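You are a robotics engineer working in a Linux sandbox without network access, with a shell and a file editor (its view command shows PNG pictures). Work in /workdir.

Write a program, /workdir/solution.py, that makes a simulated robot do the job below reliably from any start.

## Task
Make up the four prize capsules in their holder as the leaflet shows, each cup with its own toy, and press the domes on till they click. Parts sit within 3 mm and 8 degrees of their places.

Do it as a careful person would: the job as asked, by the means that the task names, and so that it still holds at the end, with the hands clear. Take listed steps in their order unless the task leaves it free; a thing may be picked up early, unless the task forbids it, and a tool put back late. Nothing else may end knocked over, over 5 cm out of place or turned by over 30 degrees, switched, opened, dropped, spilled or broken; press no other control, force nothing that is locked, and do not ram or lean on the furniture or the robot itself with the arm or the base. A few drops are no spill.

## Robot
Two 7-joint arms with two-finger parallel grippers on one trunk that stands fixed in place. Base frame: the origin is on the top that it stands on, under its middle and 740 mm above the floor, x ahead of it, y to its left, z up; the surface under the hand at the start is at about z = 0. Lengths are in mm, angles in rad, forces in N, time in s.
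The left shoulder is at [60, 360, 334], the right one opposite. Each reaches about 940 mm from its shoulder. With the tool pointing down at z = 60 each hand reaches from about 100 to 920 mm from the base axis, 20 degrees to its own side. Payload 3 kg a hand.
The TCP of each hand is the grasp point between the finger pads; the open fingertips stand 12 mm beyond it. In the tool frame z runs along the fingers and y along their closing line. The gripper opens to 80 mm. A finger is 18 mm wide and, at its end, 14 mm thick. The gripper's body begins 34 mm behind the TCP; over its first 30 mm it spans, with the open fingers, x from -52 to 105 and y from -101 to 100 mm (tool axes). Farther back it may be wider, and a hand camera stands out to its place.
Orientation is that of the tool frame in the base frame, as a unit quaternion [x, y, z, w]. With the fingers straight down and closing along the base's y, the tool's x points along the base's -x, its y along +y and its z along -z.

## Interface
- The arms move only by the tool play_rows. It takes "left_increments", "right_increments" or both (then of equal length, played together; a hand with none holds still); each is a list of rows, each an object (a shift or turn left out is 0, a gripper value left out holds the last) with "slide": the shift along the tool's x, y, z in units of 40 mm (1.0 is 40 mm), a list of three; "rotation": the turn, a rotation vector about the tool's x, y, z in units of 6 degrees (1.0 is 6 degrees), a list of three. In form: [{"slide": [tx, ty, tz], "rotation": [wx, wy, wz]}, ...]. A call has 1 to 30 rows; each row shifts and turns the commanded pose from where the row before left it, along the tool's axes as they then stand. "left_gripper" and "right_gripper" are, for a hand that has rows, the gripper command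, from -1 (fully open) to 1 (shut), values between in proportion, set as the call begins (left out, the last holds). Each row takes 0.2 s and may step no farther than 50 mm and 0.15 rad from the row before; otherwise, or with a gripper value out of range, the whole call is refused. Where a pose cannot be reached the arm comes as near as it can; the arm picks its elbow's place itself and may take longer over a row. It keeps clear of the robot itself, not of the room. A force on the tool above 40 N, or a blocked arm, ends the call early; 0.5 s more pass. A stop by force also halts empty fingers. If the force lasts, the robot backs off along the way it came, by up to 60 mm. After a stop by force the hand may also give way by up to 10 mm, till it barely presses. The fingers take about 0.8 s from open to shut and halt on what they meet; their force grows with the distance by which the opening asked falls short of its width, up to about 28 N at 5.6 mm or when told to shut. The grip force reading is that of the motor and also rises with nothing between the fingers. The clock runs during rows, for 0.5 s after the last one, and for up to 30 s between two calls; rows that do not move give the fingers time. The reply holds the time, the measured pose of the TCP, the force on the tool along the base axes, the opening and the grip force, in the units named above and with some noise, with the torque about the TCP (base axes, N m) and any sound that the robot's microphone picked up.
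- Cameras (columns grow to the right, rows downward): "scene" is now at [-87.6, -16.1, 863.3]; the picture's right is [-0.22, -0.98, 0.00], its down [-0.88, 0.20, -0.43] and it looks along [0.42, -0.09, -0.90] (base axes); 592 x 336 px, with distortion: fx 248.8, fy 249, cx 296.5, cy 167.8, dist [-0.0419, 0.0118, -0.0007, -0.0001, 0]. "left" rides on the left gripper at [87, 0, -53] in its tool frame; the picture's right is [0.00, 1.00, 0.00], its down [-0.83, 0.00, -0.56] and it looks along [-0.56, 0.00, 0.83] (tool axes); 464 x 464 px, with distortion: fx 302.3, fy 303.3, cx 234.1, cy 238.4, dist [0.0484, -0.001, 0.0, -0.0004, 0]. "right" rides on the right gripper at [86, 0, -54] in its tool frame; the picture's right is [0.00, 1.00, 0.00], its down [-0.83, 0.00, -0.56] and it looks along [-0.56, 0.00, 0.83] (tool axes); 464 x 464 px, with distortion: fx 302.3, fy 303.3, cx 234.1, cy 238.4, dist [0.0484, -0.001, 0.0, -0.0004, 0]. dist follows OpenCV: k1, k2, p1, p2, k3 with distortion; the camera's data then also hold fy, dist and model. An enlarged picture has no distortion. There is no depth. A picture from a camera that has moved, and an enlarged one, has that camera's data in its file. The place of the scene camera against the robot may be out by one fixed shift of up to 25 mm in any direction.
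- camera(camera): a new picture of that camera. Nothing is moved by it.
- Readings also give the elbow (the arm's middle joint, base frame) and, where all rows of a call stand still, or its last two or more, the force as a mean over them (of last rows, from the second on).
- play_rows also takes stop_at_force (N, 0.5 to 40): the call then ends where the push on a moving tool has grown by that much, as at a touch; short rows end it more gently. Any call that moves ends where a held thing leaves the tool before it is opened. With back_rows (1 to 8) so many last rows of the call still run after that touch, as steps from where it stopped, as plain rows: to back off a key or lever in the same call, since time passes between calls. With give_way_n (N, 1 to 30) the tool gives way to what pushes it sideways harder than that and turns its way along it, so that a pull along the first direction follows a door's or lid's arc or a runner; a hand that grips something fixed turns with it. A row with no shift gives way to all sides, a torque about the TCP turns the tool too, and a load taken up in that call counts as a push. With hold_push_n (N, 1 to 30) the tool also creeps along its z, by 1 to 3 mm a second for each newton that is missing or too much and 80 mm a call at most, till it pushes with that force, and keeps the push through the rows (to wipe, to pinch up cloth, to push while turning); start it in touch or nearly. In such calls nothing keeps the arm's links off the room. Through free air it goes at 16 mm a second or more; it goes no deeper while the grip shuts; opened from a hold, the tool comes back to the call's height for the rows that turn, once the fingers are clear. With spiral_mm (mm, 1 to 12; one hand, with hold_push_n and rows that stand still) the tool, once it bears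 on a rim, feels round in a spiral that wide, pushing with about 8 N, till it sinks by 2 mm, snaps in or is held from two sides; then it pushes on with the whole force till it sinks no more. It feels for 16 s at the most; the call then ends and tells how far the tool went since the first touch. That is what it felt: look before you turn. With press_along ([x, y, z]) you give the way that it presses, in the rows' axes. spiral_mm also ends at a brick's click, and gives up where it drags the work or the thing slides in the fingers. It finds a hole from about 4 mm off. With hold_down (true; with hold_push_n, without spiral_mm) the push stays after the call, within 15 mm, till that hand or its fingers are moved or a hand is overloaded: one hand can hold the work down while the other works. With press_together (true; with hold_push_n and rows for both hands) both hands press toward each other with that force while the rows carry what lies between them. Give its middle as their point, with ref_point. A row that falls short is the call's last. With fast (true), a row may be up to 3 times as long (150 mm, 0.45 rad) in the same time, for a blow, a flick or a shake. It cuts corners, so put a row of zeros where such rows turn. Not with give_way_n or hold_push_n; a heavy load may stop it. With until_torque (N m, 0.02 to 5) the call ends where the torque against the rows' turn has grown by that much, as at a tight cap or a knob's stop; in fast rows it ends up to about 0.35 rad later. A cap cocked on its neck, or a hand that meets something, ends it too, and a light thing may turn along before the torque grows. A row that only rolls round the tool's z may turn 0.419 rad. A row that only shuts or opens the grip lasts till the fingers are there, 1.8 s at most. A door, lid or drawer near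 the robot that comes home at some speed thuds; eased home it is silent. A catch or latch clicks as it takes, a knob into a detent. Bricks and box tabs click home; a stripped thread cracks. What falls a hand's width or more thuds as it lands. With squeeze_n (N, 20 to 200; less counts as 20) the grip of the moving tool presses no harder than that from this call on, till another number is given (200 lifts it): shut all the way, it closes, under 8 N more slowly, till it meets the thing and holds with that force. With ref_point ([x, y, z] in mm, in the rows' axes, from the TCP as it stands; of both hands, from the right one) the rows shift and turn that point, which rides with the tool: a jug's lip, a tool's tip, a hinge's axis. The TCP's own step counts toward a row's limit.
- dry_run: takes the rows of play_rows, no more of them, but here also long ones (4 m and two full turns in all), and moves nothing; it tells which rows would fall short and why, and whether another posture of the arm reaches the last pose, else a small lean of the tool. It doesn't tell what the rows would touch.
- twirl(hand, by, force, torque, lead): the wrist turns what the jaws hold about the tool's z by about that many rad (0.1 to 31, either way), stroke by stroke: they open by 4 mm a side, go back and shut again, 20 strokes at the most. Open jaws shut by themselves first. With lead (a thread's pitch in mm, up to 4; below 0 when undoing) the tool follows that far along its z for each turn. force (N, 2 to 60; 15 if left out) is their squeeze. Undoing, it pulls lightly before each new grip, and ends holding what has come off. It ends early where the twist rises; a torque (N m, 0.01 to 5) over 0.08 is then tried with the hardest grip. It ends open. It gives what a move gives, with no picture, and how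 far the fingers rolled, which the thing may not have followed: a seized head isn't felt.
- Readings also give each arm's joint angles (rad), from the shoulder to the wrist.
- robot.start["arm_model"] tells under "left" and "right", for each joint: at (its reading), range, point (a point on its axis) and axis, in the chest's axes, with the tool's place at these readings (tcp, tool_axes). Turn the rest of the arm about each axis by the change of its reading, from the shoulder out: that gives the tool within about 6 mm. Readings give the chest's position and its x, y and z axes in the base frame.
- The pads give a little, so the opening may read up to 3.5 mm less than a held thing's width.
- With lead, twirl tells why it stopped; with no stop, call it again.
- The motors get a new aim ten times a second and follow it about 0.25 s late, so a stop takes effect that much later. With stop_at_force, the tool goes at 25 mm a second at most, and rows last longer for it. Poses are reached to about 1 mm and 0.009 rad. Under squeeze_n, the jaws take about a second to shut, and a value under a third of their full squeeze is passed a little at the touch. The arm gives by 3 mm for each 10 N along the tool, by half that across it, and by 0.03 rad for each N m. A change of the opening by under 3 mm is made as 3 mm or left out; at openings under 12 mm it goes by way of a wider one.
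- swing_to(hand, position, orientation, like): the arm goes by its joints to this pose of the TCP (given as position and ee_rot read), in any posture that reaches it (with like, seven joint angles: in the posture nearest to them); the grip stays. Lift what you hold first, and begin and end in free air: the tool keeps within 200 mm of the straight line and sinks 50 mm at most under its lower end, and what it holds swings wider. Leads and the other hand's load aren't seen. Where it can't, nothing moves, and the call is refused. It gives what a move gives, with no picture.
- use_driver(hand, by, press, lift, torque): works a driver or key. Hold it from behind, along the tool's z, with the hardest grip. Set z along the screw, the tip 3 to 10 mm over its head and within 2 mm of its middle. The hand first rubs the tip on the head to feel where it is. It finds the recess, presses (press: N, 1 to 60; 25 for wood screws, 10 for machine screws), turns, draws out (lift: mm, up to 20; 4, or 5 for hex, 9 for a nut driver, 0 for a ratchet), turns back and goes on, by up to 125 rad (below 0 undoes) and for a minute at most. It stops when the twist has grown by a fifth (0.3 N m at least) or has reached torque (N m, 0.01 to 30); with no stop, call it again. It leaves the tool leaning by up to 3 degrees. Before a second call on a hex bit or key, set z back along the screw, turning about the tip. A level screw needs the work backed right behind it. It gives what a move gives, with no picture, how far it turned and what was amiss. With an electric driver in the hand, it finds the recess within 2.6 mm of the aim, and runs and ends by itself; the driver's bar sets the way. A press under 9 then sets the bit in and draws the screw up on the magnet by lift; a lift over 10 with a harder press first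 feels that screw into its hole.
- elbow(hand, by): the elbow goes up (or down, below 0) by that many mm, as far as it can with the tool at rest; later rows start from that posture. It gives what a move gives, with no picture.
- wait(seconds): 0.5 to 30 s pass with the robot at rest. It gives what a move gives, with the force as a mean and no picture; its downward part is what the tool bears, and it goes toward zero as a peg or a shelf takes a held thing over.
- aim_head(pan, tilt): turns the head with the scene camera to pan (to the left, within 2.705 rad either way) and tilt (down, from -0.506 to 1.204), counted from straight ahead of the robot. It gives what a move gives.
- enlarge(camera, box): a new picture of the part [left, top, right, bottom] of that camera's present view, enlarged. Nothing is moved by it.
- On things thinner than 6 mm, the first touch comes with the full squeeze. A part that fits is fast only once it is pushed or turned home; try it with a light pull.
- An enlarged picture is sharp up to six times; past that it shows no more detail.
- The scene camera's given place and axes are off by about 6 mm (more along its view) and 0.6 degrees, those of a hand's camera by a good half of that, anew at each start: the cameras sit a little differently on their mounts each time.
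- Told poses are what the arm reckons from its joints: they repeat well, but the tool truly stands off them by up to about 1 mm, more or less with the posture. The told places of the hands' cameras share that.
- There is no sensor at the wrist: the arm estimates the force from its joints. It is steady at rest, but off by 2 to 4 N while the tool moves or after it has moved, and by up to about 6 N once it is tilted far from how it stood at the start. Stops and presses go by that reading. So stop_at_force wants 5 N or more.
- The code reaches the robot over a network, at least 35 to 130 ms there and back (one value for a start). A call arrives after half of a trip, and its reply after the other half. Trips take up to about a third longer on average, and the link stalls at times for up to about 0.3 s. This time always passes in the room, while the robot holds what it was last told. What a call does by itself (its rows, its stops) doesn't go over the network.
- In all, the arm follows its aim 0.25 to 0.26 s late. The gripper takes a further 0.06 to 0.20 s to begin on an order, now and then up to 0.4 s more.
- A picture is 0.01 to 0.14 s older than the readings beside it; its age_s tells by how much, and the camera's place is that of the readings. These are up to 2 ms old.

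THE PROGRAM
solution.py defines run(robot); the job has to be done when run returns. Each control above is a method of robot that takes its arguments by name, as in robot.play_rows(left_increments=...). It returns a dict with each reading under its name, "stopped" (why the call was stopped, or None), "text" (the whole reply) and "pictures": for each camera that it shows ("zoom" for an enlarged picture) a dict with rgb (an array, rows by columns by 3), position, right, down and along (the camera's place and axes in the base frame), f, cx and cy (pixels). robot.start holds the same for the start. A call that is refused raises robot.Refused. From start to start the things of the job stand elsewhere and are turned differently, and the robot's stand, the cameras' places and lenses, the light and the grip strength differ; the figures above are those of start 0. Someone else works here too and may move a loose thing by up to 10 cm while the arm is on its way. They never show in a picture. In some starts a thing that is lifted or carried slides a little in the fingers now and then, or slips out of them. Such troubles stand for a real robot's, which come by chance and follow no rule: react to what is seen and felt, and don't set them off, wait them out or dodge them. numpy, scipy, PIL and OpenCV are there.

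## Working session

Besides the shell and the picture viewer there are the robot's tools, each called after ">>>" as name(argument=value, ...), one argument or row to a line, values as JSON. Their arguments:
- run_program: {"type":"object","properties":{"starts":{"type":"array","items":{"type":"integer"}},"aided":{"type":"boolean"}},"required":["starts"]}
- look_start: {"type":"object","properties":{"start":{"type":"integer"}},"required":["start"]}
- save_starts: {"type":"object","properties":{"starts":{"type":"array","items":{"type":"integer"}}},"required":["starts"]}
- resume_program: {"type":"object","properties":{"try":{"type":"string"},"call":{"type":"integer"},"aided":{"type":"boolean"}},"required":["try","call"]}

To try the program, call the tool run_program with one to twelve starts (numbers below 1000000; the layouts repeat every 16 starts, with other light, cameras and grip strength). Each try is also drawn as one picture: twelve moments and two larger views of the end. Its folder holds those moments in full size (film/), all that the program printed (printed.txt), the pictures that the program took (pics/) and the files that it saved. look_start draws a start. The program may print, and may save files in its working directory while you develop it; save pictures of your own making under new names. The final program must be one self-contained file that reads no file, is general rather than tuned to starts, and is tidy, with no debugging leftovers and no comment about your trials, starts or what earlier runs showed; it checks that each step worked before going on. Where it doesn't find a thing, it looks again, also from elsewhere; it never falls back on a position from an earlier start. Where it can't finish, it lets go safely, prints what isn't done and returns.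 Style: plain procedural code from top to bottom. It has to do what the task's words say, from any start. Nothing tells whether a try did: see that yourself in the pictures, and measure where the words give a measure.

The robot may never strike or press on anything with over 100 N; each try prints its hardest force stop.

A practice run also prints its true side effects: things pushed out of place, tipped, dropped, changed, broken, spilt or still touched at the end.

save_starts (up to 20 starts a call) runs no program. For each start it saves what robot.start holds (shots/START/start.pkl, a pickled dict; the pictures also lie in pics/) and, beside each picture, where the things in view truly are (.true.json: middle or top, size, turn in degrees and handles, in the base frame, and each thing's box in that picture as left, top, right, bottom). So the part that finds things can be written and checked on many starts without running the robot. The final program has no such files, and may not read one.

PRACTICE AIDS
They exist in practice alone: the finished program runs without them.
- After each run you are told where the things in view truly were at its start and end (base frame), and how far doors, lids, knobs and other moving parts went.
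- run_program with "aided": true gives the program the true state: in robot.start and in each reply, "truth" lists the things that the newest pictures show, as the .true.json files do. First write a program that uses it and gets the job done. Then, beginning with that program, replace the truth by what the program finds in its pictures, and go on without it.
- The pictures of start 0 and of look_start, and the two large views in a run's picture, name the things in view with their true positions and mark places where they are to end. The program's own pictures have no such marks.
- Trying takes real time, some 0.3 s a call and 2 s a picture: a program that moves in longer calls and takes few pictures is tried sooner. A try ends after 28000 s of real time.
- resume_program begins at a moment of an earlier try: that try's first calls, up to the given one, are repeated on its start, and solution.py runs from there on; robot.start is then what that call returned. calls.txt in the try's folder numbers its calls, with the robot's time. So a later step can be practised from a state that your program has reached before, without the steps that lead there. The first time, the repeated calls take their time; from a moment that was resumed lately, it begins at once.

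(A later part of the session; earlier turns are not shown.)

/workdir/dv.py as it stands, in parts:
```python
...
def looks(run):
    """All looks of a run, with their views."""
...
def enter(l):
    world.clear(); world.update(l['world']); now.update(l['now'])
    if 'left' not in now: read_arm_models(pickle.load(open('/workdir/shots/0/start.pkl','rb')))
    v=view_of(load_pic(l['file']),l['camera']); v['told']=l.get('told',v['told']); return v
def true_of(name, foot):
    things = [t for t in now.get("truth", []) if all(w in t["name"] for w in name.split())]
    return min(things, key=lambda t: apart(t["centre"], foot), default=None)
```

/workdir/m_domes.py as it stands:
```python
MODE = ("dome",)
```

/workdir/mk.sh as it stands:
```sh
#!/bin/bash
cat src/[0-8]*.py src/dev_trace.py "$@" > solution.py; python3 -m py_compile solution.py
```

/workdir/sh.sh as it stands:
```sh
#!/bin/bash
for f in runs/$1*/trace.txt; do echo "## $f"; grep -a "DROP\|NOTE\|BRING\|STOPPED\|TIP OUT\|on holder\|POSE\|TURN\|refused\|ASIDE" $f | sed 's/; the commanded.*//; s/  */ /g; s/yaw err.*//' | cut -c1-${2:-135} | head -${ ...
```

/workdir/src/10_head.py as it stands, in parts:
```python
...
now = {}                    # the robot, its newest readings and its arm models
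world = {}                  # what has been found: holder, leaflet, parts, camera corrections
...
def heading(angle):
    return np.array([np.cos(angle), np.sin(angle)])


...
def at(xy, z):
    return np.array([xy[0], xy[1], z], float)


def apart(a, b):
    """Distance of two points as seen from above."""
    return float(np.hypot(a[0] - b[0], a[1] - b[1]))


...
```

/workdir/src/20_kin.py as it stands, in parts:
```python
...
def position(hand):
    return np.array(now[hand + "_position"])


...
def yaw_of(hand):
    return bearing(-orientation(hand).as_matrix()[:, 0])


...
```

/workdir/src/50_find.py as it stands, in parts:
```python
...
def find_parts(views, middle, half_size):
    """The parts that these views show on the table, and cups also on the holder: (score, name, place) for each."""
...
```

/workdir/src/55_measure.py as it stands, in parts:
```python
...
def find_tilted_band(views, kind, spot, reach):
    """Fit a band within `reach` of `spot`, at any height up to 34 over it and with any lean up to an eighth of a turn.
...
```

```bash
cd /workdir && cat dv.py | head -60; cat src/50_find.py | sed -n '/^def over_holder/,/^def [a-z_]*(/p;/^def shown_at/,/^def find_leaflet/p' | head -120
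```

```text
import json,glob,pickle,sys,time,re
exec(''.join(open(f).read() for f in sorted(glob.glob('/workdir/src/[0-8]*.py'))))
np.set_printoptions(precision=2,suppress=True,linewidth=170)
def trace(*a): print(*a)
def load_pic(f):
    p=json.load(open(f[:-4]+'.json')); p['rgb']=cv2.imread(f)[...,::-1].copy(); return p
def save(name,ims,cols=None,sc=1):
    cols=cols or len(ims); h=max(i.shape[0] for i in ims); w=max(i.shape[1] for i in ims)
    W=np.zeros((h*((len(ims)+cols-1)//cols),w*cols,3),np.uint8)
    for k,i in enumerate(ims):
        if i.ndim==2: i=np.dstack([i]*3)
        W[(k//cols)*h:(k//cols)*h+i.shape[0],(k%cols)*w:(k%cols)*w+i.shape[1]]=np.clip(i,0,255)
    if sc!=1: W=cv2.resize(W,None,fx=sc,fy=sc,interpolation=cv2.INTER_AREA if sc<1 else cv2.INTER_CUBIC)
    cv2.imwrite(name,W[...,::-1])
def truth0(i): return json.load(open(f'/workdir/shots/{i%16}/pics/000_scene.true.json'))['things']
def looks(run):
    """All looks of a run, with their views."""
    fs=sorted(glob.glob(f'{run}/pics/*_zoom.png'),key=lambda f:int(f.split('/')[-1].split('_')[0])); out=[]
    with open(f'{run}/looks.pkl','rb') as h:
        while True:
            try: out.append(pickle.load(h))
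            except EOFError: break
    if len(fs)>len(out): fs=fs[len(fs)-len(out):]
    for l,f in zip(out,fs): l['file']=f; l['run']=run
    return [l for l in out if 'file' in l]
def enter(l):
    world.clear(); world.update(l['world']); now.update(l['now'])
    if 'left' not in now: read_arm_models(pickle.load(open('/workdir/shots/0/start.pkl','rb')))
    v=view_of(load_pic(l['file']),l['camera']); v['told']=l.get('told',v['told']); return v
def true_of(name, foot):
    things = [t for t in now.get("truth", []) if all(w in t["name"] for w in name.split())]
    return min(things, key=lambda t: apart(t["centre"], foot), default=None)
def over_holder(points, margin=0.0):
    """Whether these points lie over the holder's plate, or within `margin` of it."""
    holder = world["holder"]
    offsets = np.abs((points[..., :2] - holder[:2]) @ heading(holder[2] + np.array([0, np.pi / 2])))
    return (offsets < np.add([35, 182], margin)).all(-1)


def shown_at(grid, eye):
def shown_at(grid, eye):
    """The points through which `eye` sees the open table, and those through which it sees the holder or its load."""
    def passing(level):
        return (grid + (eye - grid) * (level - grid[..., 2:]) / (eye[2] - grid[..., 2:]))[..., :2]

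    foot, across, _ = world["leaflet"]
    table = ((grid - foot) @ np.cross(UP, across) < -15) | (np.abs((grid - foot) @ across) > SHEET[0] / 2 + 45)
    holder = over_holder(passing(0), 4) | over_holder(passing(FLOOR), 4)
    for level, (spot, radius) in product((0, FLOOR), ((shoulder("left"), 105), (shoulder("right"), 105), (0 * UP, 60))):
        table &= np.linalg.norm(passing(level) - spot[:2], axis=2) > radius
    for seat, top in zip(seats_of(world["holder"]), world["tops"]):
        for level in np.linspace(20, top, 4):
            holder |= np.linalg.norm(passing(level) - seat, axis=2) < 36
    return table & ~holder, holder


def dome_scores(patch, step):
    """How much less blue than its surroundings on all sides the table is within a dome's width."""
    change = np.nan_to_num(np.log(patch / TABLE), nan=9)
    plain = ndimage.binary_erosion((np.abs(change).max(2) < 0.4) & (np.ptp(change, axis=2) < 0.2), iterations=2)
    paler = np.clip(change[..., 0] - change[..., 2], -0.02, 0.12) * plain
    share = ring_mean(plain, 0, 20, step)
    inside = ring_mean(paler, 0, 20, step) / np.maximum(share, 0.75)
    shares = np.array([ring_mean(plain, 32, 42, step, sector) for sector in range(6)])
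    around = np.array([ring_mean(paler, 32, 42, step, sector) for sector in range(6)]) / np.maximum(shares, 0.1)
    around = np.sort(np.where(shares > 0.4, around, 0), axis=0)[-2:].mean(0)
    return (inside - around) * ((shares > 0.6).sum(0) >= 3) * (share > 0.6)


def own_table(grid, patch):
    """Where a balanced patch shows the robot's own table, and no like colour past its edge. Notes how wide it is."""
    hue, saturation, _ = hue_saturation_value(patch)
    blue = (np.abs(hue - 204) < 16) & (saturation > 0.13) & (saturation < 0.36)
    labels, (right, left) = ndimage.label(ndimage.binary_opening(blue, iterations=2))[0], world["span"]
    known = (grid[..., 0] > 60) & (grid[..., 1] > right + 30) & (grid[..., 1] < left - 30)
    table = np.isin(labels, labels[known & (labels > 0)])
    world["span"] = (grid[table][:, 1].min(initial=right), grid[table][:, 1].max(initial=left))
    return table


def find_parts(views, middle, half_size):
    """The parts that these views show on the table, and cups also on the holder: (score, name, place) for each."""
    step = 1.5
    grid = level_grid(middle, half_size, step, 15.0)
    patch = mosaic(views, grid, step)
    clear, holder = shown_at(grid, camera_pose(views[0])[0])
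    unhidden = (views[0]["camera"] == "scene") | (project(views[0], grid)[..., 1] < FINGER_ROW)
    clear, holder, table = clear & unhidden, holder & unhidden, own_table(grid, patch)
    found, score = [], 13 * dome_scores(patch, step) * clear * (ring_mean(table, 32, 46, step) > 0.25)
    glints = np.zeros_like(clear)       # on a dome they are as white as the cat
    for _ in range(6):
        found.append((score.max(), "dome", grid[peak(score)][:2]))
        distance = np.linalg.norm(grid[..., :2] - found[-1][2], axis=2)
        glints |= (distance < 30) & (score.max() > 0.55)
        score[distance < 48] = 0
    for name in CUPS + TOYS:
        radius, also = (26, holder) if name in CUPS else (12, False)
        like = likeness(name, patch) * ~(glints & (name == "cat"))
        score = ring_mean(like, 0, radius, step) - ring_mean(like * (0.7 + 0.8 * clear), radius + 9, radius + 17, step)
        score *= (clear | also) * np.clip(ring_mean(table | also, radius + 9, radius + 20, step) / 0.2 - 1.5, 0, 1)
        found.append((score.max(), name, grid[peak(score)][:2]))
    return found
```

```bash
cd /workdir && cat > t_fp3.py <<'EOF'
import sys
from dv import *
import dv
dv.trace=lambda *a:None
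for run in sys.argv[1:]:
    for l in looks(run):
        if l['by']=='look_over_table' and l['camera']!='scene':
            v=enter(l)
            hand=l['camera']; spot=position(hand)[:2]+100*heading(yaw_of(hand))
            placed=[p["name"] for parts,done in zip(world["capsules"],world["done"]) for p in parts[:min(done,2)]]
            for s,name,place in find_parts([v],spot,(260,260)):
                if s>0.5 and name not in placed:
                    t=true_of(name,place)
                    if not t or apart(t['centre'],place)>20:
                        print(run[5:],round(now['t']),l['file'][-12:],name,round(float(s),2),place,(place-world['holder'][:2]).round(),world['done'],t and t['centre'])
EOF
time python3 t_fp3.py runs/072_start2 2>&1 | tail -30
```

```text
072_start2 368 294_zoom.png dome 0.96 [ 198.71 -199.41] [-141. -119.] [2, 1, 1, 1] [175.0, -198.0, 16.0]
072_start2 411 322_zoom.png dome 0.97 [ 198.22 -198.94] [-142. -119.] [2, 1, 1, 1] [175.0, -198.0, 16.0]
072_start2 770 553_zoom.png dome 0.96 [ 196.42 -200.34] [-144. -120.] [2, 2, 1, 1] [175.0, -198.0, 16.0]
072_start2 822 588_zoom.png dome 0.94 [ 196.82 -201.61] [-143. -122.] [2, 2, 1, 1] [175.0, -198.0, 16.0]
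072_start2 1174 802_zoom.png dome 0.95 [ 198.42 -199.14] [-142. -119.] [2, 2, 2, 1] [175.0, -198.0, 16.0]
072_start2 1220 835_zoom.png dome 0.97 [ 197.92 -198.24] [-142. -118.] [2, 2, 2, 1] [175.0, -198.0, 16.0]
real	0m29.292s
user	0m28.141s
sys	0m1.416s
```

```bash
cd /workdir; ./mk.sh e31.py m_domes.py
```

```text
(no output)
```

>>> run_program(
  starts=[7],
  aided=true,
)

```text
start 7: the program ran to its end; ended at 1863 s after 1123 calls; force stops 0; side effects: none; picture: runs/073_start7/film.png
truly, at the start (base frame, mm): pink capsule cup middle [283.0, 445.0, 13.0], turned -3.0 degrees; toy doll middle [212.0, 161.0, 16.0], turned 22.0 degrees; blue capsule cup middle [449.0, 266.0, 13.0], turned -116.0 degrees; toy cat middle [245.0, -6.0, 18.0], turned -66.0 degrees; orange capsule cup middle [453.0, 88.0, 13.0], turned 87.0 degrees; toy chick middle [245.0, 66.0, 16.0], turned 149.0 degrees; purple capsule cup middle [194.0, 247.0, 13.0], turned 5.0 degrees; toy frog middle [90.0, -152.0, 15.0], turned 35.0 degrees; clear capsule dome middle [340.0, -482.0, 16.0], turned 24.0 degrees; clear capsule dome middle [284.0, -253.0, 16.0], turned -170.0 degrees; clear capsule dome middle [465.0, -270.0, 16.0], turned -32.0 degrees; clear capsule dome middle [259.0, -104.0, 16.0], turned 56.0 degrees; capsule leaflet middle [635.0, -38.0, 133.0], turned -85.0 degrees
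truly, at the end (base frame, mm): pink capsule cup middle [340.0, 91.0, 25.0], turned -153.0 degrees; toy doll middle [340.0, 90.0, 32.0], turned -89.0 degrees; blue capsule cup middle [340.0, 10.0, 25.0], turned -119.0 degrees; toy cat middle [340.0, 9.0, 34.0], turned -92.0 degrees; orange capsule cup middle [340.0, -69.0, 25.0], turned 43.0 degrees; toy chick middle [341.0, -70.0, 32.0], turned -89.0 degrees; purple capsule cup middle [340.0, -151.0, 25.0], turned -85.0 degrees; toy frog middle [341.0, -151.0, 31.0], turned -90.0 degrees; clear capsule dome middle [340.0, -69.0, 50.0], turned 89.0 degrees; clear capsule dome middle [349.0, -110.0, 49.0], turned 7.0 degrees; clear capsule dome middle [340.0, 10.0, 50.0], turned 57.0 degrees; clear capsule dome middle [340.0, 91.0, 50.0], turned -168.0 degrees
Not done in capsule 4 from the left: dome. The dome: it can't be got at.
```

```bash
cd /workdir && grep -a "DROP\|NOTE\|BRING\|STOPPED\|TIP OUT\|on holder\|POSE\|TURN\|refused\|POURED\|=====.*dome\|capsule" runs/073_start7/trace.txt | sed "s/; the commanded.*//; s/  */ /g; s/yaw err.*//; s/'size.*'tilt/tilt/; s/\(\.[0-9][0-9]\)[0-9]*/\1/g" | cut -c1-170 | head -70
```

```text
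[300] ===== dome 0 [ 262. -103.5 0. ]
[322] DROP dome dome 0 [10. -5. 41.] -> [96. -9. 16.] 168
[352] POSE on holder dome [339.85 90.72 35.32] None (3.79, 0.35) | err [-96.15 8.72 42.32] tilt 168
[397] ===== dome 0 [440.5 82.5 0. ]
[416] POSE dome [437.58 83.64 29.51] None (12.31, 0.63) | err [ 1.58 1.64 36.51] tilt 168
[434] TURN dome 0.6
[469] ===== dome 0 [463. 286.5 0. ]
[487] POSE dome [460.59 286.53 0.64] None (1.40, 0.64) | err [-0.41 0.53 0.64] tilt 0
[540] capsule True [-0.02 -0.53 -1.11]
[540] ===== dome 1 [ 284.5 -253.5 0. ]
[568] DROP dome dome 1 [ 9. 28. 55.] -> [ 0. 81. 50.] 0
[591] POSE on holder dome [340.29 8.7 33.9 ] None (2.79, 0.38) | err [ 0.29 -82.3 -0.1 ] tilt 0
[608] ===== dome 1 [361. 184.5 0. ]
[624] POSE dome [358.2 186.3 29.15] None (12.42, 0.66) | err [ 1.2 2.3 36.15] tilt 168
[637] TURN dome 0
[670] ===== dome 1 [ 473.5 -273. 0. ]
[685] POSE dome [ 464.66 -270.64 1.34] None (1.32, 0.58) | err [-0.34 -0.64 1.34] tilt 0
[735] capsule True [-0.12 -0. -1.6 ]
[735] ===== dome 2 [251.5 337.5 0. ]
[743] ===== dome 2 [ 344.5 -490.5 0. ]
[773] DROP dome dome 2 [-14. 24. 56.] -> [ 1. 80. 50.] 0
[801] POSE on holder dome [339.33 -70.34 35.12] None (2.24, 0.37) | err [ -0.67 -80.34 1.12] tilt 0
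[839] ===== dome 2 [260.5 34.5 0. ]
[860] POSE dome [261.72 35.35 29.31] None (11.09, 0.46) | err [ 2.72 0.35 36.31] tilt 168
[873] TURN dome 0.6
[907] ===== dome 2 [197.5 30. 0. ]
[922] POSE dome [195.26 29.67 0.63] None (1.26, 0.60) | err [ 0.26 -0.33 0.63] tilt 0
[972] capsule True [-0.04 -0.39 -1.23]
[972] ===== dome 3 [251.5 337.5 0. ]
[982] ===== dome 3 [251.5 337.5 0. ]
[996] ===== dome 3 [251.5 337.5 0. ]
[1012] POSE dome [250.87 330.68 29.03] None (16.98, 0.40) | err [ 1.87 -3.32 34.03] tilt 168
[1033] TURN dome 0
[1044] refused it found no way there; nothing moved
[1077] ===== dome 3 [391. 399. 0.]
[1102] POSE dome [386.64 394.1 29.12] None (7.84, 0.45) | err [ 0.64 -1.9 36.12] tilt 168
[1115] TURN dome 0.6
[1150] ===== dome 3 [478. 402. 0.]
[1163] POSE dome [483.12 407.75 0.44] None (0.86, 0.67) | err [ 1.12 -0.25 0.44] tilt 0
[1194] DROP dome dome 3 [-2. 16. 55.] -> [10. 40. 49.] 83
[1216] POSE on holder dome [ 339.13 -151.73 33.5 ] None (1.84, 0.35) | err [ -9.87 -41.73 19.5 ] tilt 83
[1235] ===== dome 3 [ 385. -117. 0.]
[1250] POSE dome [ 363.27 -115.82 16.37] None (20.04, 0.21) | err [14.27 -5.82 2.37] tilt 83
[1269] BRING OUT dome right 0.42 16 244.0 [ 385. -117. 0.]
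[1276] ===== dome 3 [ 388. -115.5 0. ]
[1292] POSE dome [ 366.56 -113.74 9.21] None (28.30, 0.19) | err [17.56 -3.74 -4.79] tilt 83
[1304] BRING OUT dome right 0.42 16 246.22 [ 388. -115.5 0. ]
[1311] ===== dome 3 [ 385. -118.5 0. ]
[1328] POSE dome [ 368.71 -110.9 19.46] None (38.03, 0.17) | err [19.71 -0.9 5.46] tilt 83
[1339] BRING OUT dome right 0.42 16 241.82 [ 385. -118.5 0. ]
[1346] ===== dome 3 [ 389.5 -117. 0. ]
[1362] POSE dome [ 374.17 -109.71 11.58] None (32.73, 0.16) | err [25.17 0.29 -2.42] tilt 83
[1374] BRING OUT dome right 0.42 16 244.25 [ 389.5 -117. 0. ]
[1440] NOTE stuck dome it can't be got at
[1440] ===== dome 3 [ 385. -118.5 0. ]
[1457] POSE dome [ 365.45 -138.64 42.07] None (22.27, 0.18) | err [ 16.45 -28.64 28.07] tilt 83
[1475] BRING OUT dome right 0.42 16 241.82 [ 385. -118.5 0. ]
[1482] ===== dome 3 [ 389.5 -117. 0. ]
[1499] POSE dome [ 374.23 -112.96 -8.06] None (43.22, 0.16) | err [ 25.23 -2.96 -22.06] tilt 83
[1512] BRING OUT dome right 0.42 16 244.25 [ 389.5 -117. 0. ]
[1519] ===== dome 3 [ 385. -118.5 0. ]
[1536] POSE dome [ 364.12 -116.08 28.89] None (8.37, 0.18) | err [15.12 -6.08 14.89] tilt 83
[1546] BRING OUT dome right 0.42 16 241.82 [ 385. -118.5 0. ]
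[1554] ===== dome 3 [ 385. -118.5 0. ]
[1570] POSE dome [ 365.62 -103.44 15.62] None (20.81, 0.17) | err [16.62 6.56 1.62] tilt 83
[1581] BRING OUT dome right 0.42 16 241.82 [ 385. -118.5 0. ]
[1645] NOTE stuck dome it can't be got at
[1645] ===== dome 3 [ 386.5 -118.5 0. ]
[1663] POSE dome [ 366.27 -138.16 42.22] None (23.55, 0.21) | err [ 17.27 -28.16 28.22] tilt 83
[1682] BRING OUT dome right 0.42 16 241.87 [ 386.5 -118.5 0. ]
```

View /workdir/runs/073_start7/film.png

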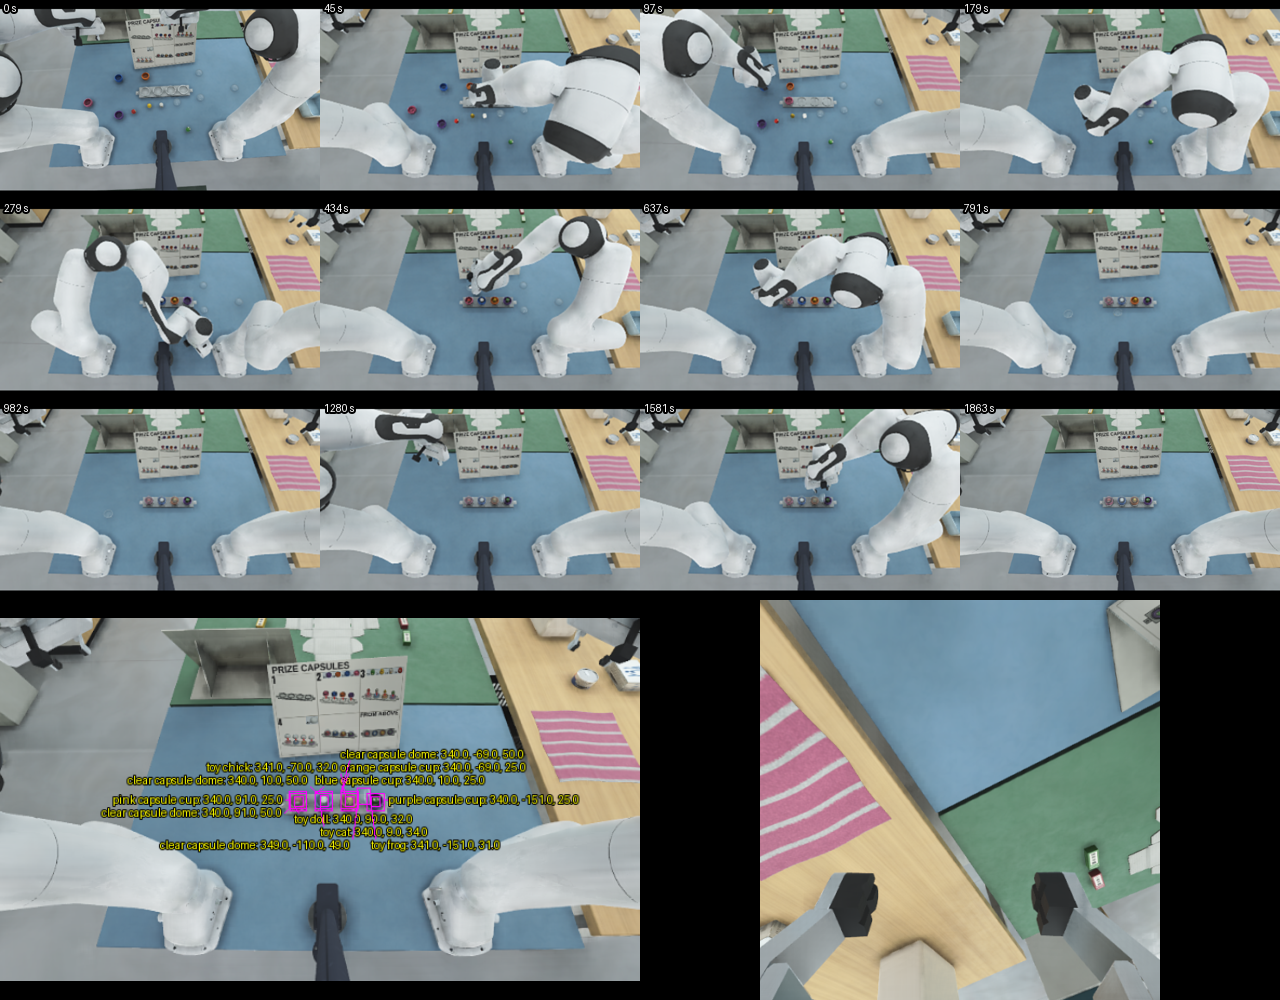

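>>> run_program(
  starts=[11,13,17],
  aided=true,
)

```text
start 11: the program ran to its end; ended at 1423 s after 902 calls; force stops 0; side effects: none; picture: runs/074_start11/film.png
truly, at the start (base frame, mm): pink capsule cup middle [423.0, 281.0, 13.0], turned -76.0 degrees; toy doll middle [333.0, -154.0, 16.0], turned 162.0 degrees; blue capsule cup middle [433.0, 142.0, 13.0], turned -175.0 degrees; toy cat middle [473.0, 38.0, 18.0], turned -103.0 degrees; orange capsule cup middle [44.0, 148.0, 13.0], turned 172.0 degrees; toy chick middle [203.0, 173.0, 16.0], turned -58.0 degrees; purple capsule cup middle [511.0, 379.0, 13.0], turned 102.0 degrees; toy frog middle [450.0, -31.0, 15.0], turned -83.0 degrees; clear capsule dome middle [209.0, 58.0, 16.0], turned -41.0 degrees; clear capsule dome middle [256.0, -274.0, 16.0], turned 118.0 degrees; clear capsule dome middle [404.0, -189.0, 16.0], turned 42.0 degrees; clear capsule dome middle [117.0, -177.0, 16.0], turned 58.0 degrees; capsule leaflet middle [621.0, -46.0, 133.0], turned -95.0 degrees
truly, at the end (base frame, mm): pink capsule cup middle [340.0, 191.0, 25.0], turned -46.0 degrees; toy doll middle [339.0, 190.0, 32.0], turned -90.0 degrees; blue capsule cup middle [340.0, 110.0, 25.0], turned -159.0 degrees; toy cat middle [340.0, 110.0, 34.0], turned -88.0 degrees; orange capsule cup middle [340.0, 30.0, 25.0], turned 157.0 degrees; toy chick middle [340.0, 30.0, 32.0], turned -90.0 degrees; purple capsule cup middle [340.0, -50.0, 25.0], turned 43.0 degrees; toy frog middle [341.0, -51.0, 31.0], turned -90.0 degrees; clear capsule dome middle [141.0, 202.0, 16.0], turned 34.0 degrees; clear capsule dome middle [340.0, 30.0, 50.0], turned -176.0 degrees; clear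 capsule dome middle [340.0, 191.0, 50.0], turned 42.0 degrees; clear capsule dome middle [340.0, 110.0, 50.0], turned 131.0 degrees; dish cloth middle [551.0, -799.0, 41.0], its own corners [[393.0, -954.0, 41.0], [696.0, -957.0, 42.0], [704.0, -653.0, 41.0], [401.0, -651.0, 41.0]], 100% lying open
Not done in capsule 4 from the left: dome. The dome: it can't be got at.

start 13: the program ran to its end; ended at 1076 s after 656 calls; force stops 0; side effects: none; picture: runs/074_start13/film.png
truly, at the start (base frame, mm): pink capsule cup middle [81.0, 93.0, 13.0], turned -43.0 degrees; toy doll middle [318.0, -171.0, 16.0], turned 13.0 degrees; blue capsule cup middle [444.0, 70.0, 13.0], turned -176.0 degrees; toy cat middle [518.0, 377.0, 18.0], turned -159.0 degrees; orange capsule cup middle [433.0, 288.0, 13.0], turned 9.0 degrees; toy chick middle [408.0, 150.0, 16.0], turned -121.0 degrees; purple capsule cup middle [246.0, 430.0, 13.0], turned 5.0 degrees; toy frog middle [234.0, 263.0, 15.0], turned 78.0 degrees; clear capsule dome middle [425.0, -132.0, 16.0], turned -140.0 degrees; clear capsule dome middle [185.0, -147.0, 16.0], turned 89.0 degrees; clear capsule dome middle [153.0, -53.0, 16.0], turned 27.0 degrees; clear capsule dome middle [359.0, -323.0, 16.0], turned -132.0 degrees; capsule leaflet middle [625.0, 97.0, 133.0], turned -83.0 degrees
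truly, at the end (base frame, mm): pink capsule cup middle [340.0, 190.0, 25.0], turned 152.0 degrees; toy doll middle [340.0, 190.0, 32.0], turned -90.0 degrees; blue capsule cup middle [340.0, 110.0, 25.0], turned -162.0 degrees; toy cat middle [340.0, 110.0, 34.0], turned -89.0 degrees; orange capsule cup middle [340.0, 31.0, 25.0], turned 50.0 degrees; toy chick middle [340.0, 30.0, 32.0], turned -93.0 degrees; purple capsule cup middle [340.0, -51.0, 25.0], turned 155.0 degrees; toy frog middle [339.0, -51.0, 31.0], turned -90.0 degrees; clear capsule dome middle [340.0, 110.0, 50.0], turned -71.0 degrees; clear capsule dome middle [340.0, 31.0, 50.0], turned 148.0 degrees; clear capsule dome middle [340.0, 190.0, 50.0], turned 16.0 degrees; clear capsule dome middle [340.0, -51.0, 50.0], turned 155.0 degrees; dish cloth middle [551.0, -799.0, 41.0], its own corners [[392.0, -954.0, 41.0], [695.0, -957.0, 42.0], [703.0, -653.0, 41.0], [401.0, -651.0, 41.0]], 100% lying open

start 17: the program ran to its end; ended at 2291 s after 1319 calls; force stops 0; side effects: none; picture: runs/074_start17/film.png
truly, at the start (base frame, mm): pink capsule cup middle [233.0, 306.0, 13.0], turned 98.0 degrees; toy doll middle [262.0, -239.0, 16.0], turned 16.0 degrees; blue capsule cup middle [210.0, 135.0, 13.0], turned -11.0 degrees; toy cat middle [176.0, -242.0, 18.0], turned 148.0 degrees; orange capsule cup middle [445.0, -29.0, 13.0], turned -89.0 degrees; toy chick middle [367.0, -490.0, 16.0], turned -82.0 degrees; purple capsule cup middle [210.0, -93.0, 13.0], turned 52.0 degrees; toy frog middle [405.0, -182.0, 15.0], turned -104.0 degrees; clear capsule dome middle [428.0, -462.0, 16.0], turned -180.0 degrees; clear capsule dome middle [284.0, -431.0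, 16.0], turned 121.0 degrees; clear capsule dome middle [395.0, -591.0, 16.0], turned -163.0 degrees; capsule leaflet middle [619.0, -154.0, 133.0], turned -89.0 degrees; gift box leaflet middle [901.0, 230.0, 133.0], turned 90.0 degrees
truly, at the end (base frame, mm): pink capsule cup middle [340.0, -10.0, 25.0], turned -110.0 degrees; toy doll middle [341.0, -9.0, 32.0], turned -89.0 degrees; blue capsule cup middle [340.0, -90.0, 25.0], turned -12.0 degrees; toy cat middle [341.0, -89.0, 34.0], turned -91.0 degrees; orange capsule cup middle [340.0, -169.0, 25.0], turned -89.0 degrees; toy chick middle [341.0, -169.0, 32.0], turned -90.0 degrees; purple capsule cup middle [340.0, -249.0, 25.0], turned 36.0 degrees; toy frog middle [340.0, -250.0, 31.0], turned -88.0 degrees; clear capsule dome middle [340.0, -10.0, 50.0], turned 119.0 degrees; clear capsule dome middle [340.0, -169.0, 50.0], turned -168.0 degrees; clear capsule dome middle [340.0, -90.0, 50.0], turned -26.0 degrees; clear capsule dome middle [340.0, -249.0, 50.0], turned -161.0 degrees
```

```bash
cd /workdir; f() { grep -a "$2" runs/074_start$1/trace.txt | sed "s/; the commanded.*//; s/  */ /g; s/yaw err.*//; s/'size.*'tilt/tilt/; s/\(\.[0-9][0-9]\)[0-9]*/\1/g" | cut -c1-150 | head -$3; echo; }; f 11 "DROP\|NOTE\|BRING\|STOPPED\|POSE\|TURN\|refused" 42; f 13 "DROP\|NOTE\|BRING\|STOPPED\|POSE on\|TURN\|refused" 20; f 17 "DROP\|NOTE\|BRING\|STOPPED\|POSE on\|TURN\|refused\|TIP" 40
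```

```text
[102] STOPPED play_rows stopped in row 4 (right hand): the force on the tool changed by as much as was asked
[325] DROP dome dome 0 [ 1. -11. 40.] -> [-52. -82. 17.] 160
[350] POSE on holder dome [340.61 186.2 31.39] None (13.42, 0.31) | err [54.61 78.2 38.39] tilt 160
[410] POSE dome [280.77 107.38 29.39] None (16.55, 0.65) | err [-4.23 -0.62 35.39] tilt 164
[421] TURN dome 0
[465] POSE dome [111.06 49.63 29.44] None (10.96, 0.58) | err [ 2.06 -1.37 36.44] tilt 168
[489] TURN dome 0.25
[565] POSE dome [ 403.8 -189.33 0.22] None (0.88, 0.70) | err [-0.2 -0.33 0.22] tilt 0
[663] DROP dome dome 1 [-11. 30. 56.] -> [ 1. 81. 50.] 0
[687] POSE on holder dome [339.69 108.75 27.18] None (25.03, 0.29) | err [ -0.31 -82.25 -6.82] tilt 0
[734] POSE dome [218.13 114.56 29.41] None (12.20, 0.56) | err [-1.87 -2.44 36.41] tilt 168
[748] TURN dome 0.6
[811] POSE dome [186.26 -6.95 1.17] None (1.18, 0.57) | err [-0.74 0.05 1.17] tilt 0
[905] DROP dome dome 2 [ 9. 3. 56.] -> [ 1. 80. 50.] 0
[932] POSE on holder dome [338.45 29.66 35.22] None (3.18, 0.31) | err [ -1.55 -80.34 1.22] tilt 0
[967] POSE dome [468.02 99.12 1.39] None (2.02, 0.57) | err [-0.98 0.12 1.39] tilt 0
[1157] NOTE stuck dome it can't be got at
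[1285] NOTE stuck dome it can't be got at
[1414] NOTE stuck dome it can't be got at

[368] DROP dome dome 0 [14. 3. 40.] -> [146. 19. 16.] 0
[397] POSE on holder dome [341.77 185.32 30.75] None (16.68, 0.33) | err [-143.23 -23.68 30.75] tilt 0
[523] DROP dome dome 1 [-7. 2. 55.] -> [ 0. 80. 50.] 0
[547] POSE on holder dome [340.23 110.24 33.4 ] None (2.17, 0.36) | err [ 0.23 -79.76 -0.6 ] tilt 0
[670] DROP dome dome 2 [ 0. 16. 56.] -> [ 9. 13. 48.] 36
[751] POSE on holder dome [345.41 36.31 37.74] None (33.63, 0.37) | err [-3.59 -6.69 20.74] tilt 36
[773] BRING OUT dome right 0 0 169.09 [347.82 43.39 23.06]
[810] POSE on holder dome [342.47 29.28 25.61] None (25.88, 0.33) | err [ 2.47 -80.72 -8.39] tilt 0
[950] DROP dome dome 3 [ 7. 23. 56.] -> [-1. 81. 50.] 0
[980] POSE on holder dome [340.55 -51.12 33.75] None (2.29, 0.36) | err [ 0.55 -82.12 -0.25] tilt 0

[307] BRING OUT dome left 0.42 16 5.41 [ 196. -388.5 0. ]
[360] DROP dome dome 0 [ -6. -15. 40.] -> [-10. -23. 42.] 44
[427] POSE on holder dome [333.47 -25. 32.41] None (38.32, 0.32) | err [ 3.47 8. 27.41] tilt 44
[562] TIP OUT doll 0
[575] TURN pink cup 0.6
[837] BRING OUT dome left 0 0 107.33 [278.76 -66.2 0. ]
[860] TURN dome None
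[883] TURN dome 0.6
[1022] DROP dome dome 1 [ 3. -37. 55.] -> [ 3. -36. 54.] 0
[1049] POSE on holder dome [ 342.15 -126.63 38.95] None (0.55, 0.46) | err [-0.85 -0.63 0.95] tilt 0
[1070] BRING OUT dome left 0 0 144.72 [ 342.04 -126.71 38.7 ]
[1108] POSE on holder dome [ 337.19 -166.74 32.48] None (10.92, 0.34) | err [137.19 -66.74 32.48] tilt 0
[1149] NOTE no way [ 380.5 -130.5 0. ]
[1251] DROP dome dome 2 [ -9. -17. 56.] -> [ -9. -13. 48.] 36
[1336] POSE on holder dome [ 335.45 -174.71 35.63] None (36.89, 0.54) | err [ 4.45 8.29 22.63] tilt 36
[1352] BRING OUT dome left 0 0 126.52 [ 331.03 -181.51 19.72]
[1386] POSE on holder dome [ 339.45 -165.26 31.59] None (12.47, 0.33) | err [ -0.55 -75.26 -2.41] tilt 0
[1534] DROP dome dome 3 [-1. 15. 55.] -> [-20. 25. 42.] 41
[1597] POSE on holder dome [ 326.35 -234.44 28.46] None (42.33, 0.38) | err [ 6.35 -9.44 17.46] tilt 41
[1731] TIP OUT frog 3
[1746] TURN purple cup 0.6
[1761] refused it found no way there; nothing moved
[1863] TURN frog 0.48
[1939] refused it found no way there; nothing moved
[2027] BRING OUT dome left 0.15 2 64.81 [ 265. -169.5 0. ]
[2093] TURN dome 0.6
[2112] refused it found no way there; nothing moved
[2112] refused it found no way there; nothing moved
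[2177] TURN dome 0.6
```

```bash
cd /workdir && awk -F'[][]' '$2>=1015 && $2<=1160' runs/074_start11/trace.txt | grep -av "route\|searched" | sed "s/; the commanded.*//; s/  */ /g; s/'size.*'tilt/tilt/;  s/\(\.[0-9][0-9]\)[0-9]*/\1/g" | cut -c1-130 | head -44; grep -an "141\.\|20[0-9]\.[05]" runs/074_start11/trace.txt | grep -a "=====" | head
```

```text
[1018] press [ 0.13 -0.11 46.24] [ 0.1 -0.2 0.4] 0
[1019] press [-0.07 -0.41 45.14] [0.1 0.8 1. ] 0
[1020] press [ 0.13 -0.71 44.84] [0.3 0.6 4.1] 0
[1021] press [ 0.43 -0.41 44.74] [ 0. -0.2 6.1] 0
[1022] press [ 0.33 -0.81 43.44] [-0.9 0. 9.9] 1
[1026] dome on seat [ 1.23 -0.87 -0.45] [ 0.08 -0.03] 0.73
[1027] capsule True [-0.14 0.54 -1.32]
[1027] TRUE [('cup', array([ 1. , -0.42, 25. ]), 157.0, 0), ('chick', array([ 1. , -0.42, 32. ]), -90.0, 0), ('dome', array([ 1. ,
[1027] ===== dome 3 [139. 204. 0.]
[1030] swing left [448. 326. 258.] [ 0.84 -0.35 -0.83 2.51 -0.01 1.11 0.05] [ 0.78 -0.33 -0.78 2.51 0.02 1.11 0.02] None
[1032] swing left [556. 623. 414.] [ 1.1 -0.25 -1.55 1.85 0. 1.29 0. ] [ 1.1 -0.25 -1.55 1.85 0. 1.29 -0. ] None
[1035] swing right [ 340. -202. 243.] [ 1.09 -0.31 -0.66 2.55 0.01 1.34 -0.08] [ 1.04 -0.3 -0.61 2.55 0.03 1.34 -0.09] None
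[1037] swing right [139. 204. 60.] [ 1.43 0.52 -0. 2.13 0. 0.49 -0.14] [ 1.45 0.52 -0.01 2.13 0. 0.49 -0.14] None
[1037] sight dome 0.26 [10.42 31.29]
[1040] swing right [ 326. -192. 246.] [ 0.91 -0.33 -0.41 2.59 0. 1.31 -0.07] [ 0.88 -0.33 -0.38 2.6 0.01 1.31 -0.08] None
[1042] swing right [ 514. -589. 425.] [ 0.38 -0.25 -0.83 2.02 0. 1.29 0. ] [ 0.38 -0.25 -0.83 2.02 0. 1.29 0. ] None
[1044] swing left [514. 590. 425.] [ 0.38 -0.25 -0.83 2.02 0. 1.29 0. ] [ 0.38 -0.25 -0.83 2.02 -0. 1.28 0. ] None
[1044] ===== dome 3 [139. 204. 0.]
[1049] swing left [556. 623. 414.] [ 1.1 -0.25 -1.55 1.85 0. 1.29 0. ] [ 1.11 -0.25 -1.56 1.85 0. 1.29 0.01] None
[1051] swing right [ 327. -192. 246.] [ 0.91 -0.33 -0.41 2.59 0. 1.31 -0.07] [ 0.87 -0.33 -0.36 2.59 0.01 1.31 -0.09] None
[1054] swing right [139. 204. 60.] [ 1.43 0.52 -0. 2.13 0. 0.49 -0.14] [ 1.44 0.52 -0.01 2.13 0.01 0.49 -0.14] None
[1054] sight dome 0.26 [10.07 31.03]
[1057] swing right [ 327. -192. 247.] [ 0.91 -0.33 -0.41 2.59 0. 1.31 -0.07] [ 0.89 -0.33 -0.38 2.59 0.01 1.31 -0.08] None
[1059] swing right [ 514. -589. 425.] [ 0.38 -0.25 -0.83 2.02 0. 1.29 0. ] [ 0.38 -0.25 -0.83 2.02 0. 1.29 -0.01] None
[1061] swing left [514. 590. 425.] [ 0.38 -0.25 -0.83 2.02 0. 1.29 0. ] [ 0.38 -0.25 -0.83 2.02 0. 1.29 -0. ] None
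[1061] ===== dome 3 [139. 204. 0.]
[1066] swing left [556. 622. 414.] [ 1.09 -0.25 -1.54 1.86 0. 1.29 0. ] [ 1.08 -0.25 -1.53 1.86 0. 1.29 -0.01] None
[1068] swing right [ 334. -205. 272.] [ 0.86 -0.42 -0.41 2.59 0. 1.34 -0.35] [ 0.83 -0.41 -0.38 2.6 0.01 1.34 -0.36] None
[1070] swing right [154. 178. 110.] [ 1.4 0.36 -0. 2.24 0. 0.55 -0.7 ] [ 1.39 0.36 0.01 2.23 -0.01 0.55 -0.7 ] None
[1072] swing right [139. 204. 60.] [ 1.43 0.52 -0. 2.13 0. 0.49 -0.14] [ 1.44 0.52 -0.01 2.13 0. 0.48 -0.14] None
[1072] sight dome 0.27 [10.44 31.15]
[1074] swing right [ 326. -192. 246.] [ 0.91 -0.34 -0.41 2.6 0. 1.31 -0.07] [ 0.89 -0.33 -0.38 2.6 0.01 1.31 -0.08] None
[1076] swing right [ 514. -589. 425.] [ 0.38 -0.25 -0.83 2.02 0. 1.29 0. ] [ 0.39 -0.25 -0.84 2.02 0. 1.29 0. ] None
[1078] swing left [514. 590. 425.] [ 0.38 -0.25 -0.83 2.02 0. 1.29 0. ] [ 0.37 -0.25 -0.82 2.02 0. 1.28 -0. ] None
[1078] ===== dome 3 [139. 204. 0.]
[1083] swing left [556. 622. 414.] [ 1.09 -0.25 -1.54 1.86 0. 1.29 0. ] [ 1.1 -0.25 -1.55 1.85 0. 1.29 0. ] None
[1085] swing right [ 334. -206. 271.] [ 0.86 -0.42 -0.42 2.59 0. 1.34 -0.35] [ 0.83 -0.41 -0.38 2.6 0.01 1.34 -0.36] None
[1087] swing right [154. 178. 110.] [ 1.4 0.36 -0. 2.24 0. 0.55 -0.7 ] [ 1.4 0.36 0. 2.23 -0.01 0.56 -0.69] None
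[1089] swing right [139. 204. 60.] [ 1.43 0.52 -0. 2.13 0. 0.49 -0.14] [ 1.45 0.52 -0.01 2.13 0.01 0.49 -0.15] None
[1089] sight dome 0.26 [10.47 31.24]
[1091] swing right [ 326. -192. 246.] [ 0.91 -0.33 -0.41 2.59 0.01 1.31 -0.07] [ 0.89 -0.33 -0.39 2.59 0.02 1.31 -0.08] None
[1094] swing right [ 514. -589. 425.] [ 0.38 -0.25 -0.83 2.02 0. 1.29 0. ] [ 0.35 -0.24 -0.8 2.02 0.01 1.29 -0. ] None
[1096] swing left [514. 590. 425.] [ 0.38 -0.25 -0.83 2.02 0. 1.29 0. ] [ 0.37 -0.25 -0.82 2.02 0. 1.29 -0. ] None
[1104] swing right [ 190. -640. 320.] [-1.14 -0.77 0. 2.79 0. 1.13 -2.71] [-1.08 -0.77 -0.06 2.79 -0.04 1.13 -2.67] None
177:[242] ===== chick 2 [200.5 172.5   0. ]
715:[1157] ===== dome 3 [136.76 205.02   0.  ]
810:[1285] ===== dome 3 [139.76 206.52   0.  ]
```

```bash
cd /workdir && cat > t_x.py <<'EOF'
import sys
from dv import *
for run in ['runs/074_start11','runs/074_start17','runs/073_start7']:
  n=0
  for l in looks(run):
    if l['by']=='views_round' and l['from']=='set_upright' and l['part']['name']=='dome':
        if run.endswith('7') and n>11 or n>20: break
        n+=1
        v=enter(l); p=l['part']
        foot,lean,share=find_tilted_band([v],'dome',at(p['foot'],0),22)
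        t=true_of('dome',p['foot'])
        print(run[-2:],round(now['t']),foot.round(1),round(np.degrees(np.linalg.norm(lean))),round(share,2),t['centre'],t['tilt'])
EOF
time python3 t_x.py
```

```text
11 403 [282.1 108.3  28.1] 16 0.67 [285.0, 108.0, 17.0] 164
11 406 [279.9 108.9  27.7] 16 0.88 [285.0, 108.0, 17.0] 164
11 410 [279.9 106.5  28. ] 16 0.89 [285.0, 108.0, 17.0] 164
11 462 [110.1  48.8  27.9] 12 0.75 [109.0, 51.0, 16.0] 168
11 465 [110.6  51.   27.9] 12 0.7 [109.0, 51.0, 16.0] 168
11 546 [139.9 205.3  27.6] 12 0.96 [141.0, 202.0, 16.0] 168
11 552 [ 403.8 -188.2   -1.3] 0 0.88 [404.0, -189.0, 16.0] 0
11 554 [ 402.8 -189.6   -1.3] 0 0.86 [404.0, -189.0, 16.0] 0
11 565 [ 404.4 -189.5   -0.9] 0 0.7 [404.0, -189.0, 16.0] 0
11 728 [224.3 117.2  23.5] 13 0.59 [220.0, 117.0, 16.0] 168
11 732 [217.3 115.9  27.9] 12 0.81 [220.0, 117.0, 16.0] 168
11 734 [217.1 113.6  27.8] 12 0.93 [220.0, 117.0, 16.0] 168
11 791 [185.5  -8.   -1. ] 0 0.79 [187.0, -7.0, 16.0] 0
11 801 [187.8  -7.4  -1.5] 0 0.74 [187.0, -7.0, 16.0] 0
11 811 [184.8  -6.1  -1. ] 0 0.91 [187.0, -7.0, 16.0] 0
11 952 [469.6 100.7  -1.4] 0 0.92 [469.0, 99.0, 16.0] 0
11 959 [467.9  97.4  -0.8] 0 0.89 [469.0, 99.0, 16.0] 0
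11 967 [467.9 100.2  -1.2] 0 0.89 [469.0, 99.0, 16.0] 0
11 1070 [139.6 205.2  27.6] 12 0.94 [141.0, 202.0, 16.0] 168
11 1087 [139.9 205.1  27.6] 12 0.97 [141.0, 202.0, 16.0] 168
11 1198 [139.2 205.5  27.3] 12 0.97 [141.0, 202.0, 16.0] 168
17 820 [281.9 -65.5  27.7] 13 0.55 [280.0, -69.0, 16.0] 168
17 823 [278.9 -67.8  28.3] 12 0.6 [280.0, -69.0, 16.0] 168
17 826 [277.1 -66.8  28.4] 12 0.84 [280.0, -69.0, 16.0] 168
17 862 [ 218.9 -140.    28.6] 12 0.83 [222.0, -143.0, 16.0] 168
17 865 [ 220.6 -141.8   28.4] 9 0.61 [222.0, -143.0, 16.0] 168
17 868 [ 223.9 -139.1   27.5] 13 0.72 [222.0, -143.0, 16.0] 168
17 928 [171.7 -46.1  -0.5] 0 0.78 [173.0, -45.0, 16.0] 0
17 931 [171.3 -44.1  -0.7] 0 0.88 [173.0, -45.0, 16.0] 0
17 941 [174.5 -44.7  -1.6] 0 0.69 [173.0, -45.0, 16.0] 0
17 1134 [ 369.4 -127.4   -3.4] 44 0.25 [340.0, -10.0, 50.0] 0
17 1142 [ 362.4 -115.4   43.5] 39 0.26 [340.0, -10.0, 50.0] 0
17 1149 [ 364.4 -137.3   50.2] 37 0.33 [340.0, -10.0, 50.0] 0
t7 400 [438.8  83.8  28.3] 12 0.92 [436.0, 82.0, 16.0] 168
t7 407 [436.7  85.   27.8] 12 0.94 [436.0, 82.0, 16.0] 168
t7 416 [437.4  81.8  27.9] 12 0.65 [436.0, 82.0, 16.0] 168
t7 474 [461.9 285.   -0.9] 0 0.85 [461.0, 286.0, 16.0] 0
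t7 481 [461.  287.8  -1.6] 0 0.92 [461.0, 286.0, 16.0] 0
t7 487 [459.3 287.2  -1.4] 0 0.92 [461.0, 286.0, 16.0] 0
t7 618 [359.8 186.   27.4] 12 0.77 [357.0, 184.0, 16.0] 168
t7 621 [358.3 187.9  27.3] 12 0.97 [357.0, 184.0, 16.0] 168
t7 624 [356.7 186.3  27.7] 12 0.83 [357.0, 184.0, 16.0] 168
t7 675 [ 465.  -269.1   -1.6] 0 0.78 [465.0, -270.0, 16.0] 0
t7 682 [ 464.9 -271.8   -1.1] 0 0.67 [465.0, -270.0, 16.0] 0
t7 685 [ 463.  -271.3   -1.1] 0 0.9 [465.0, -270.0, 16.0] 0
real	2m57.621s
user	2m57.201s
sys	0m0.368s
```

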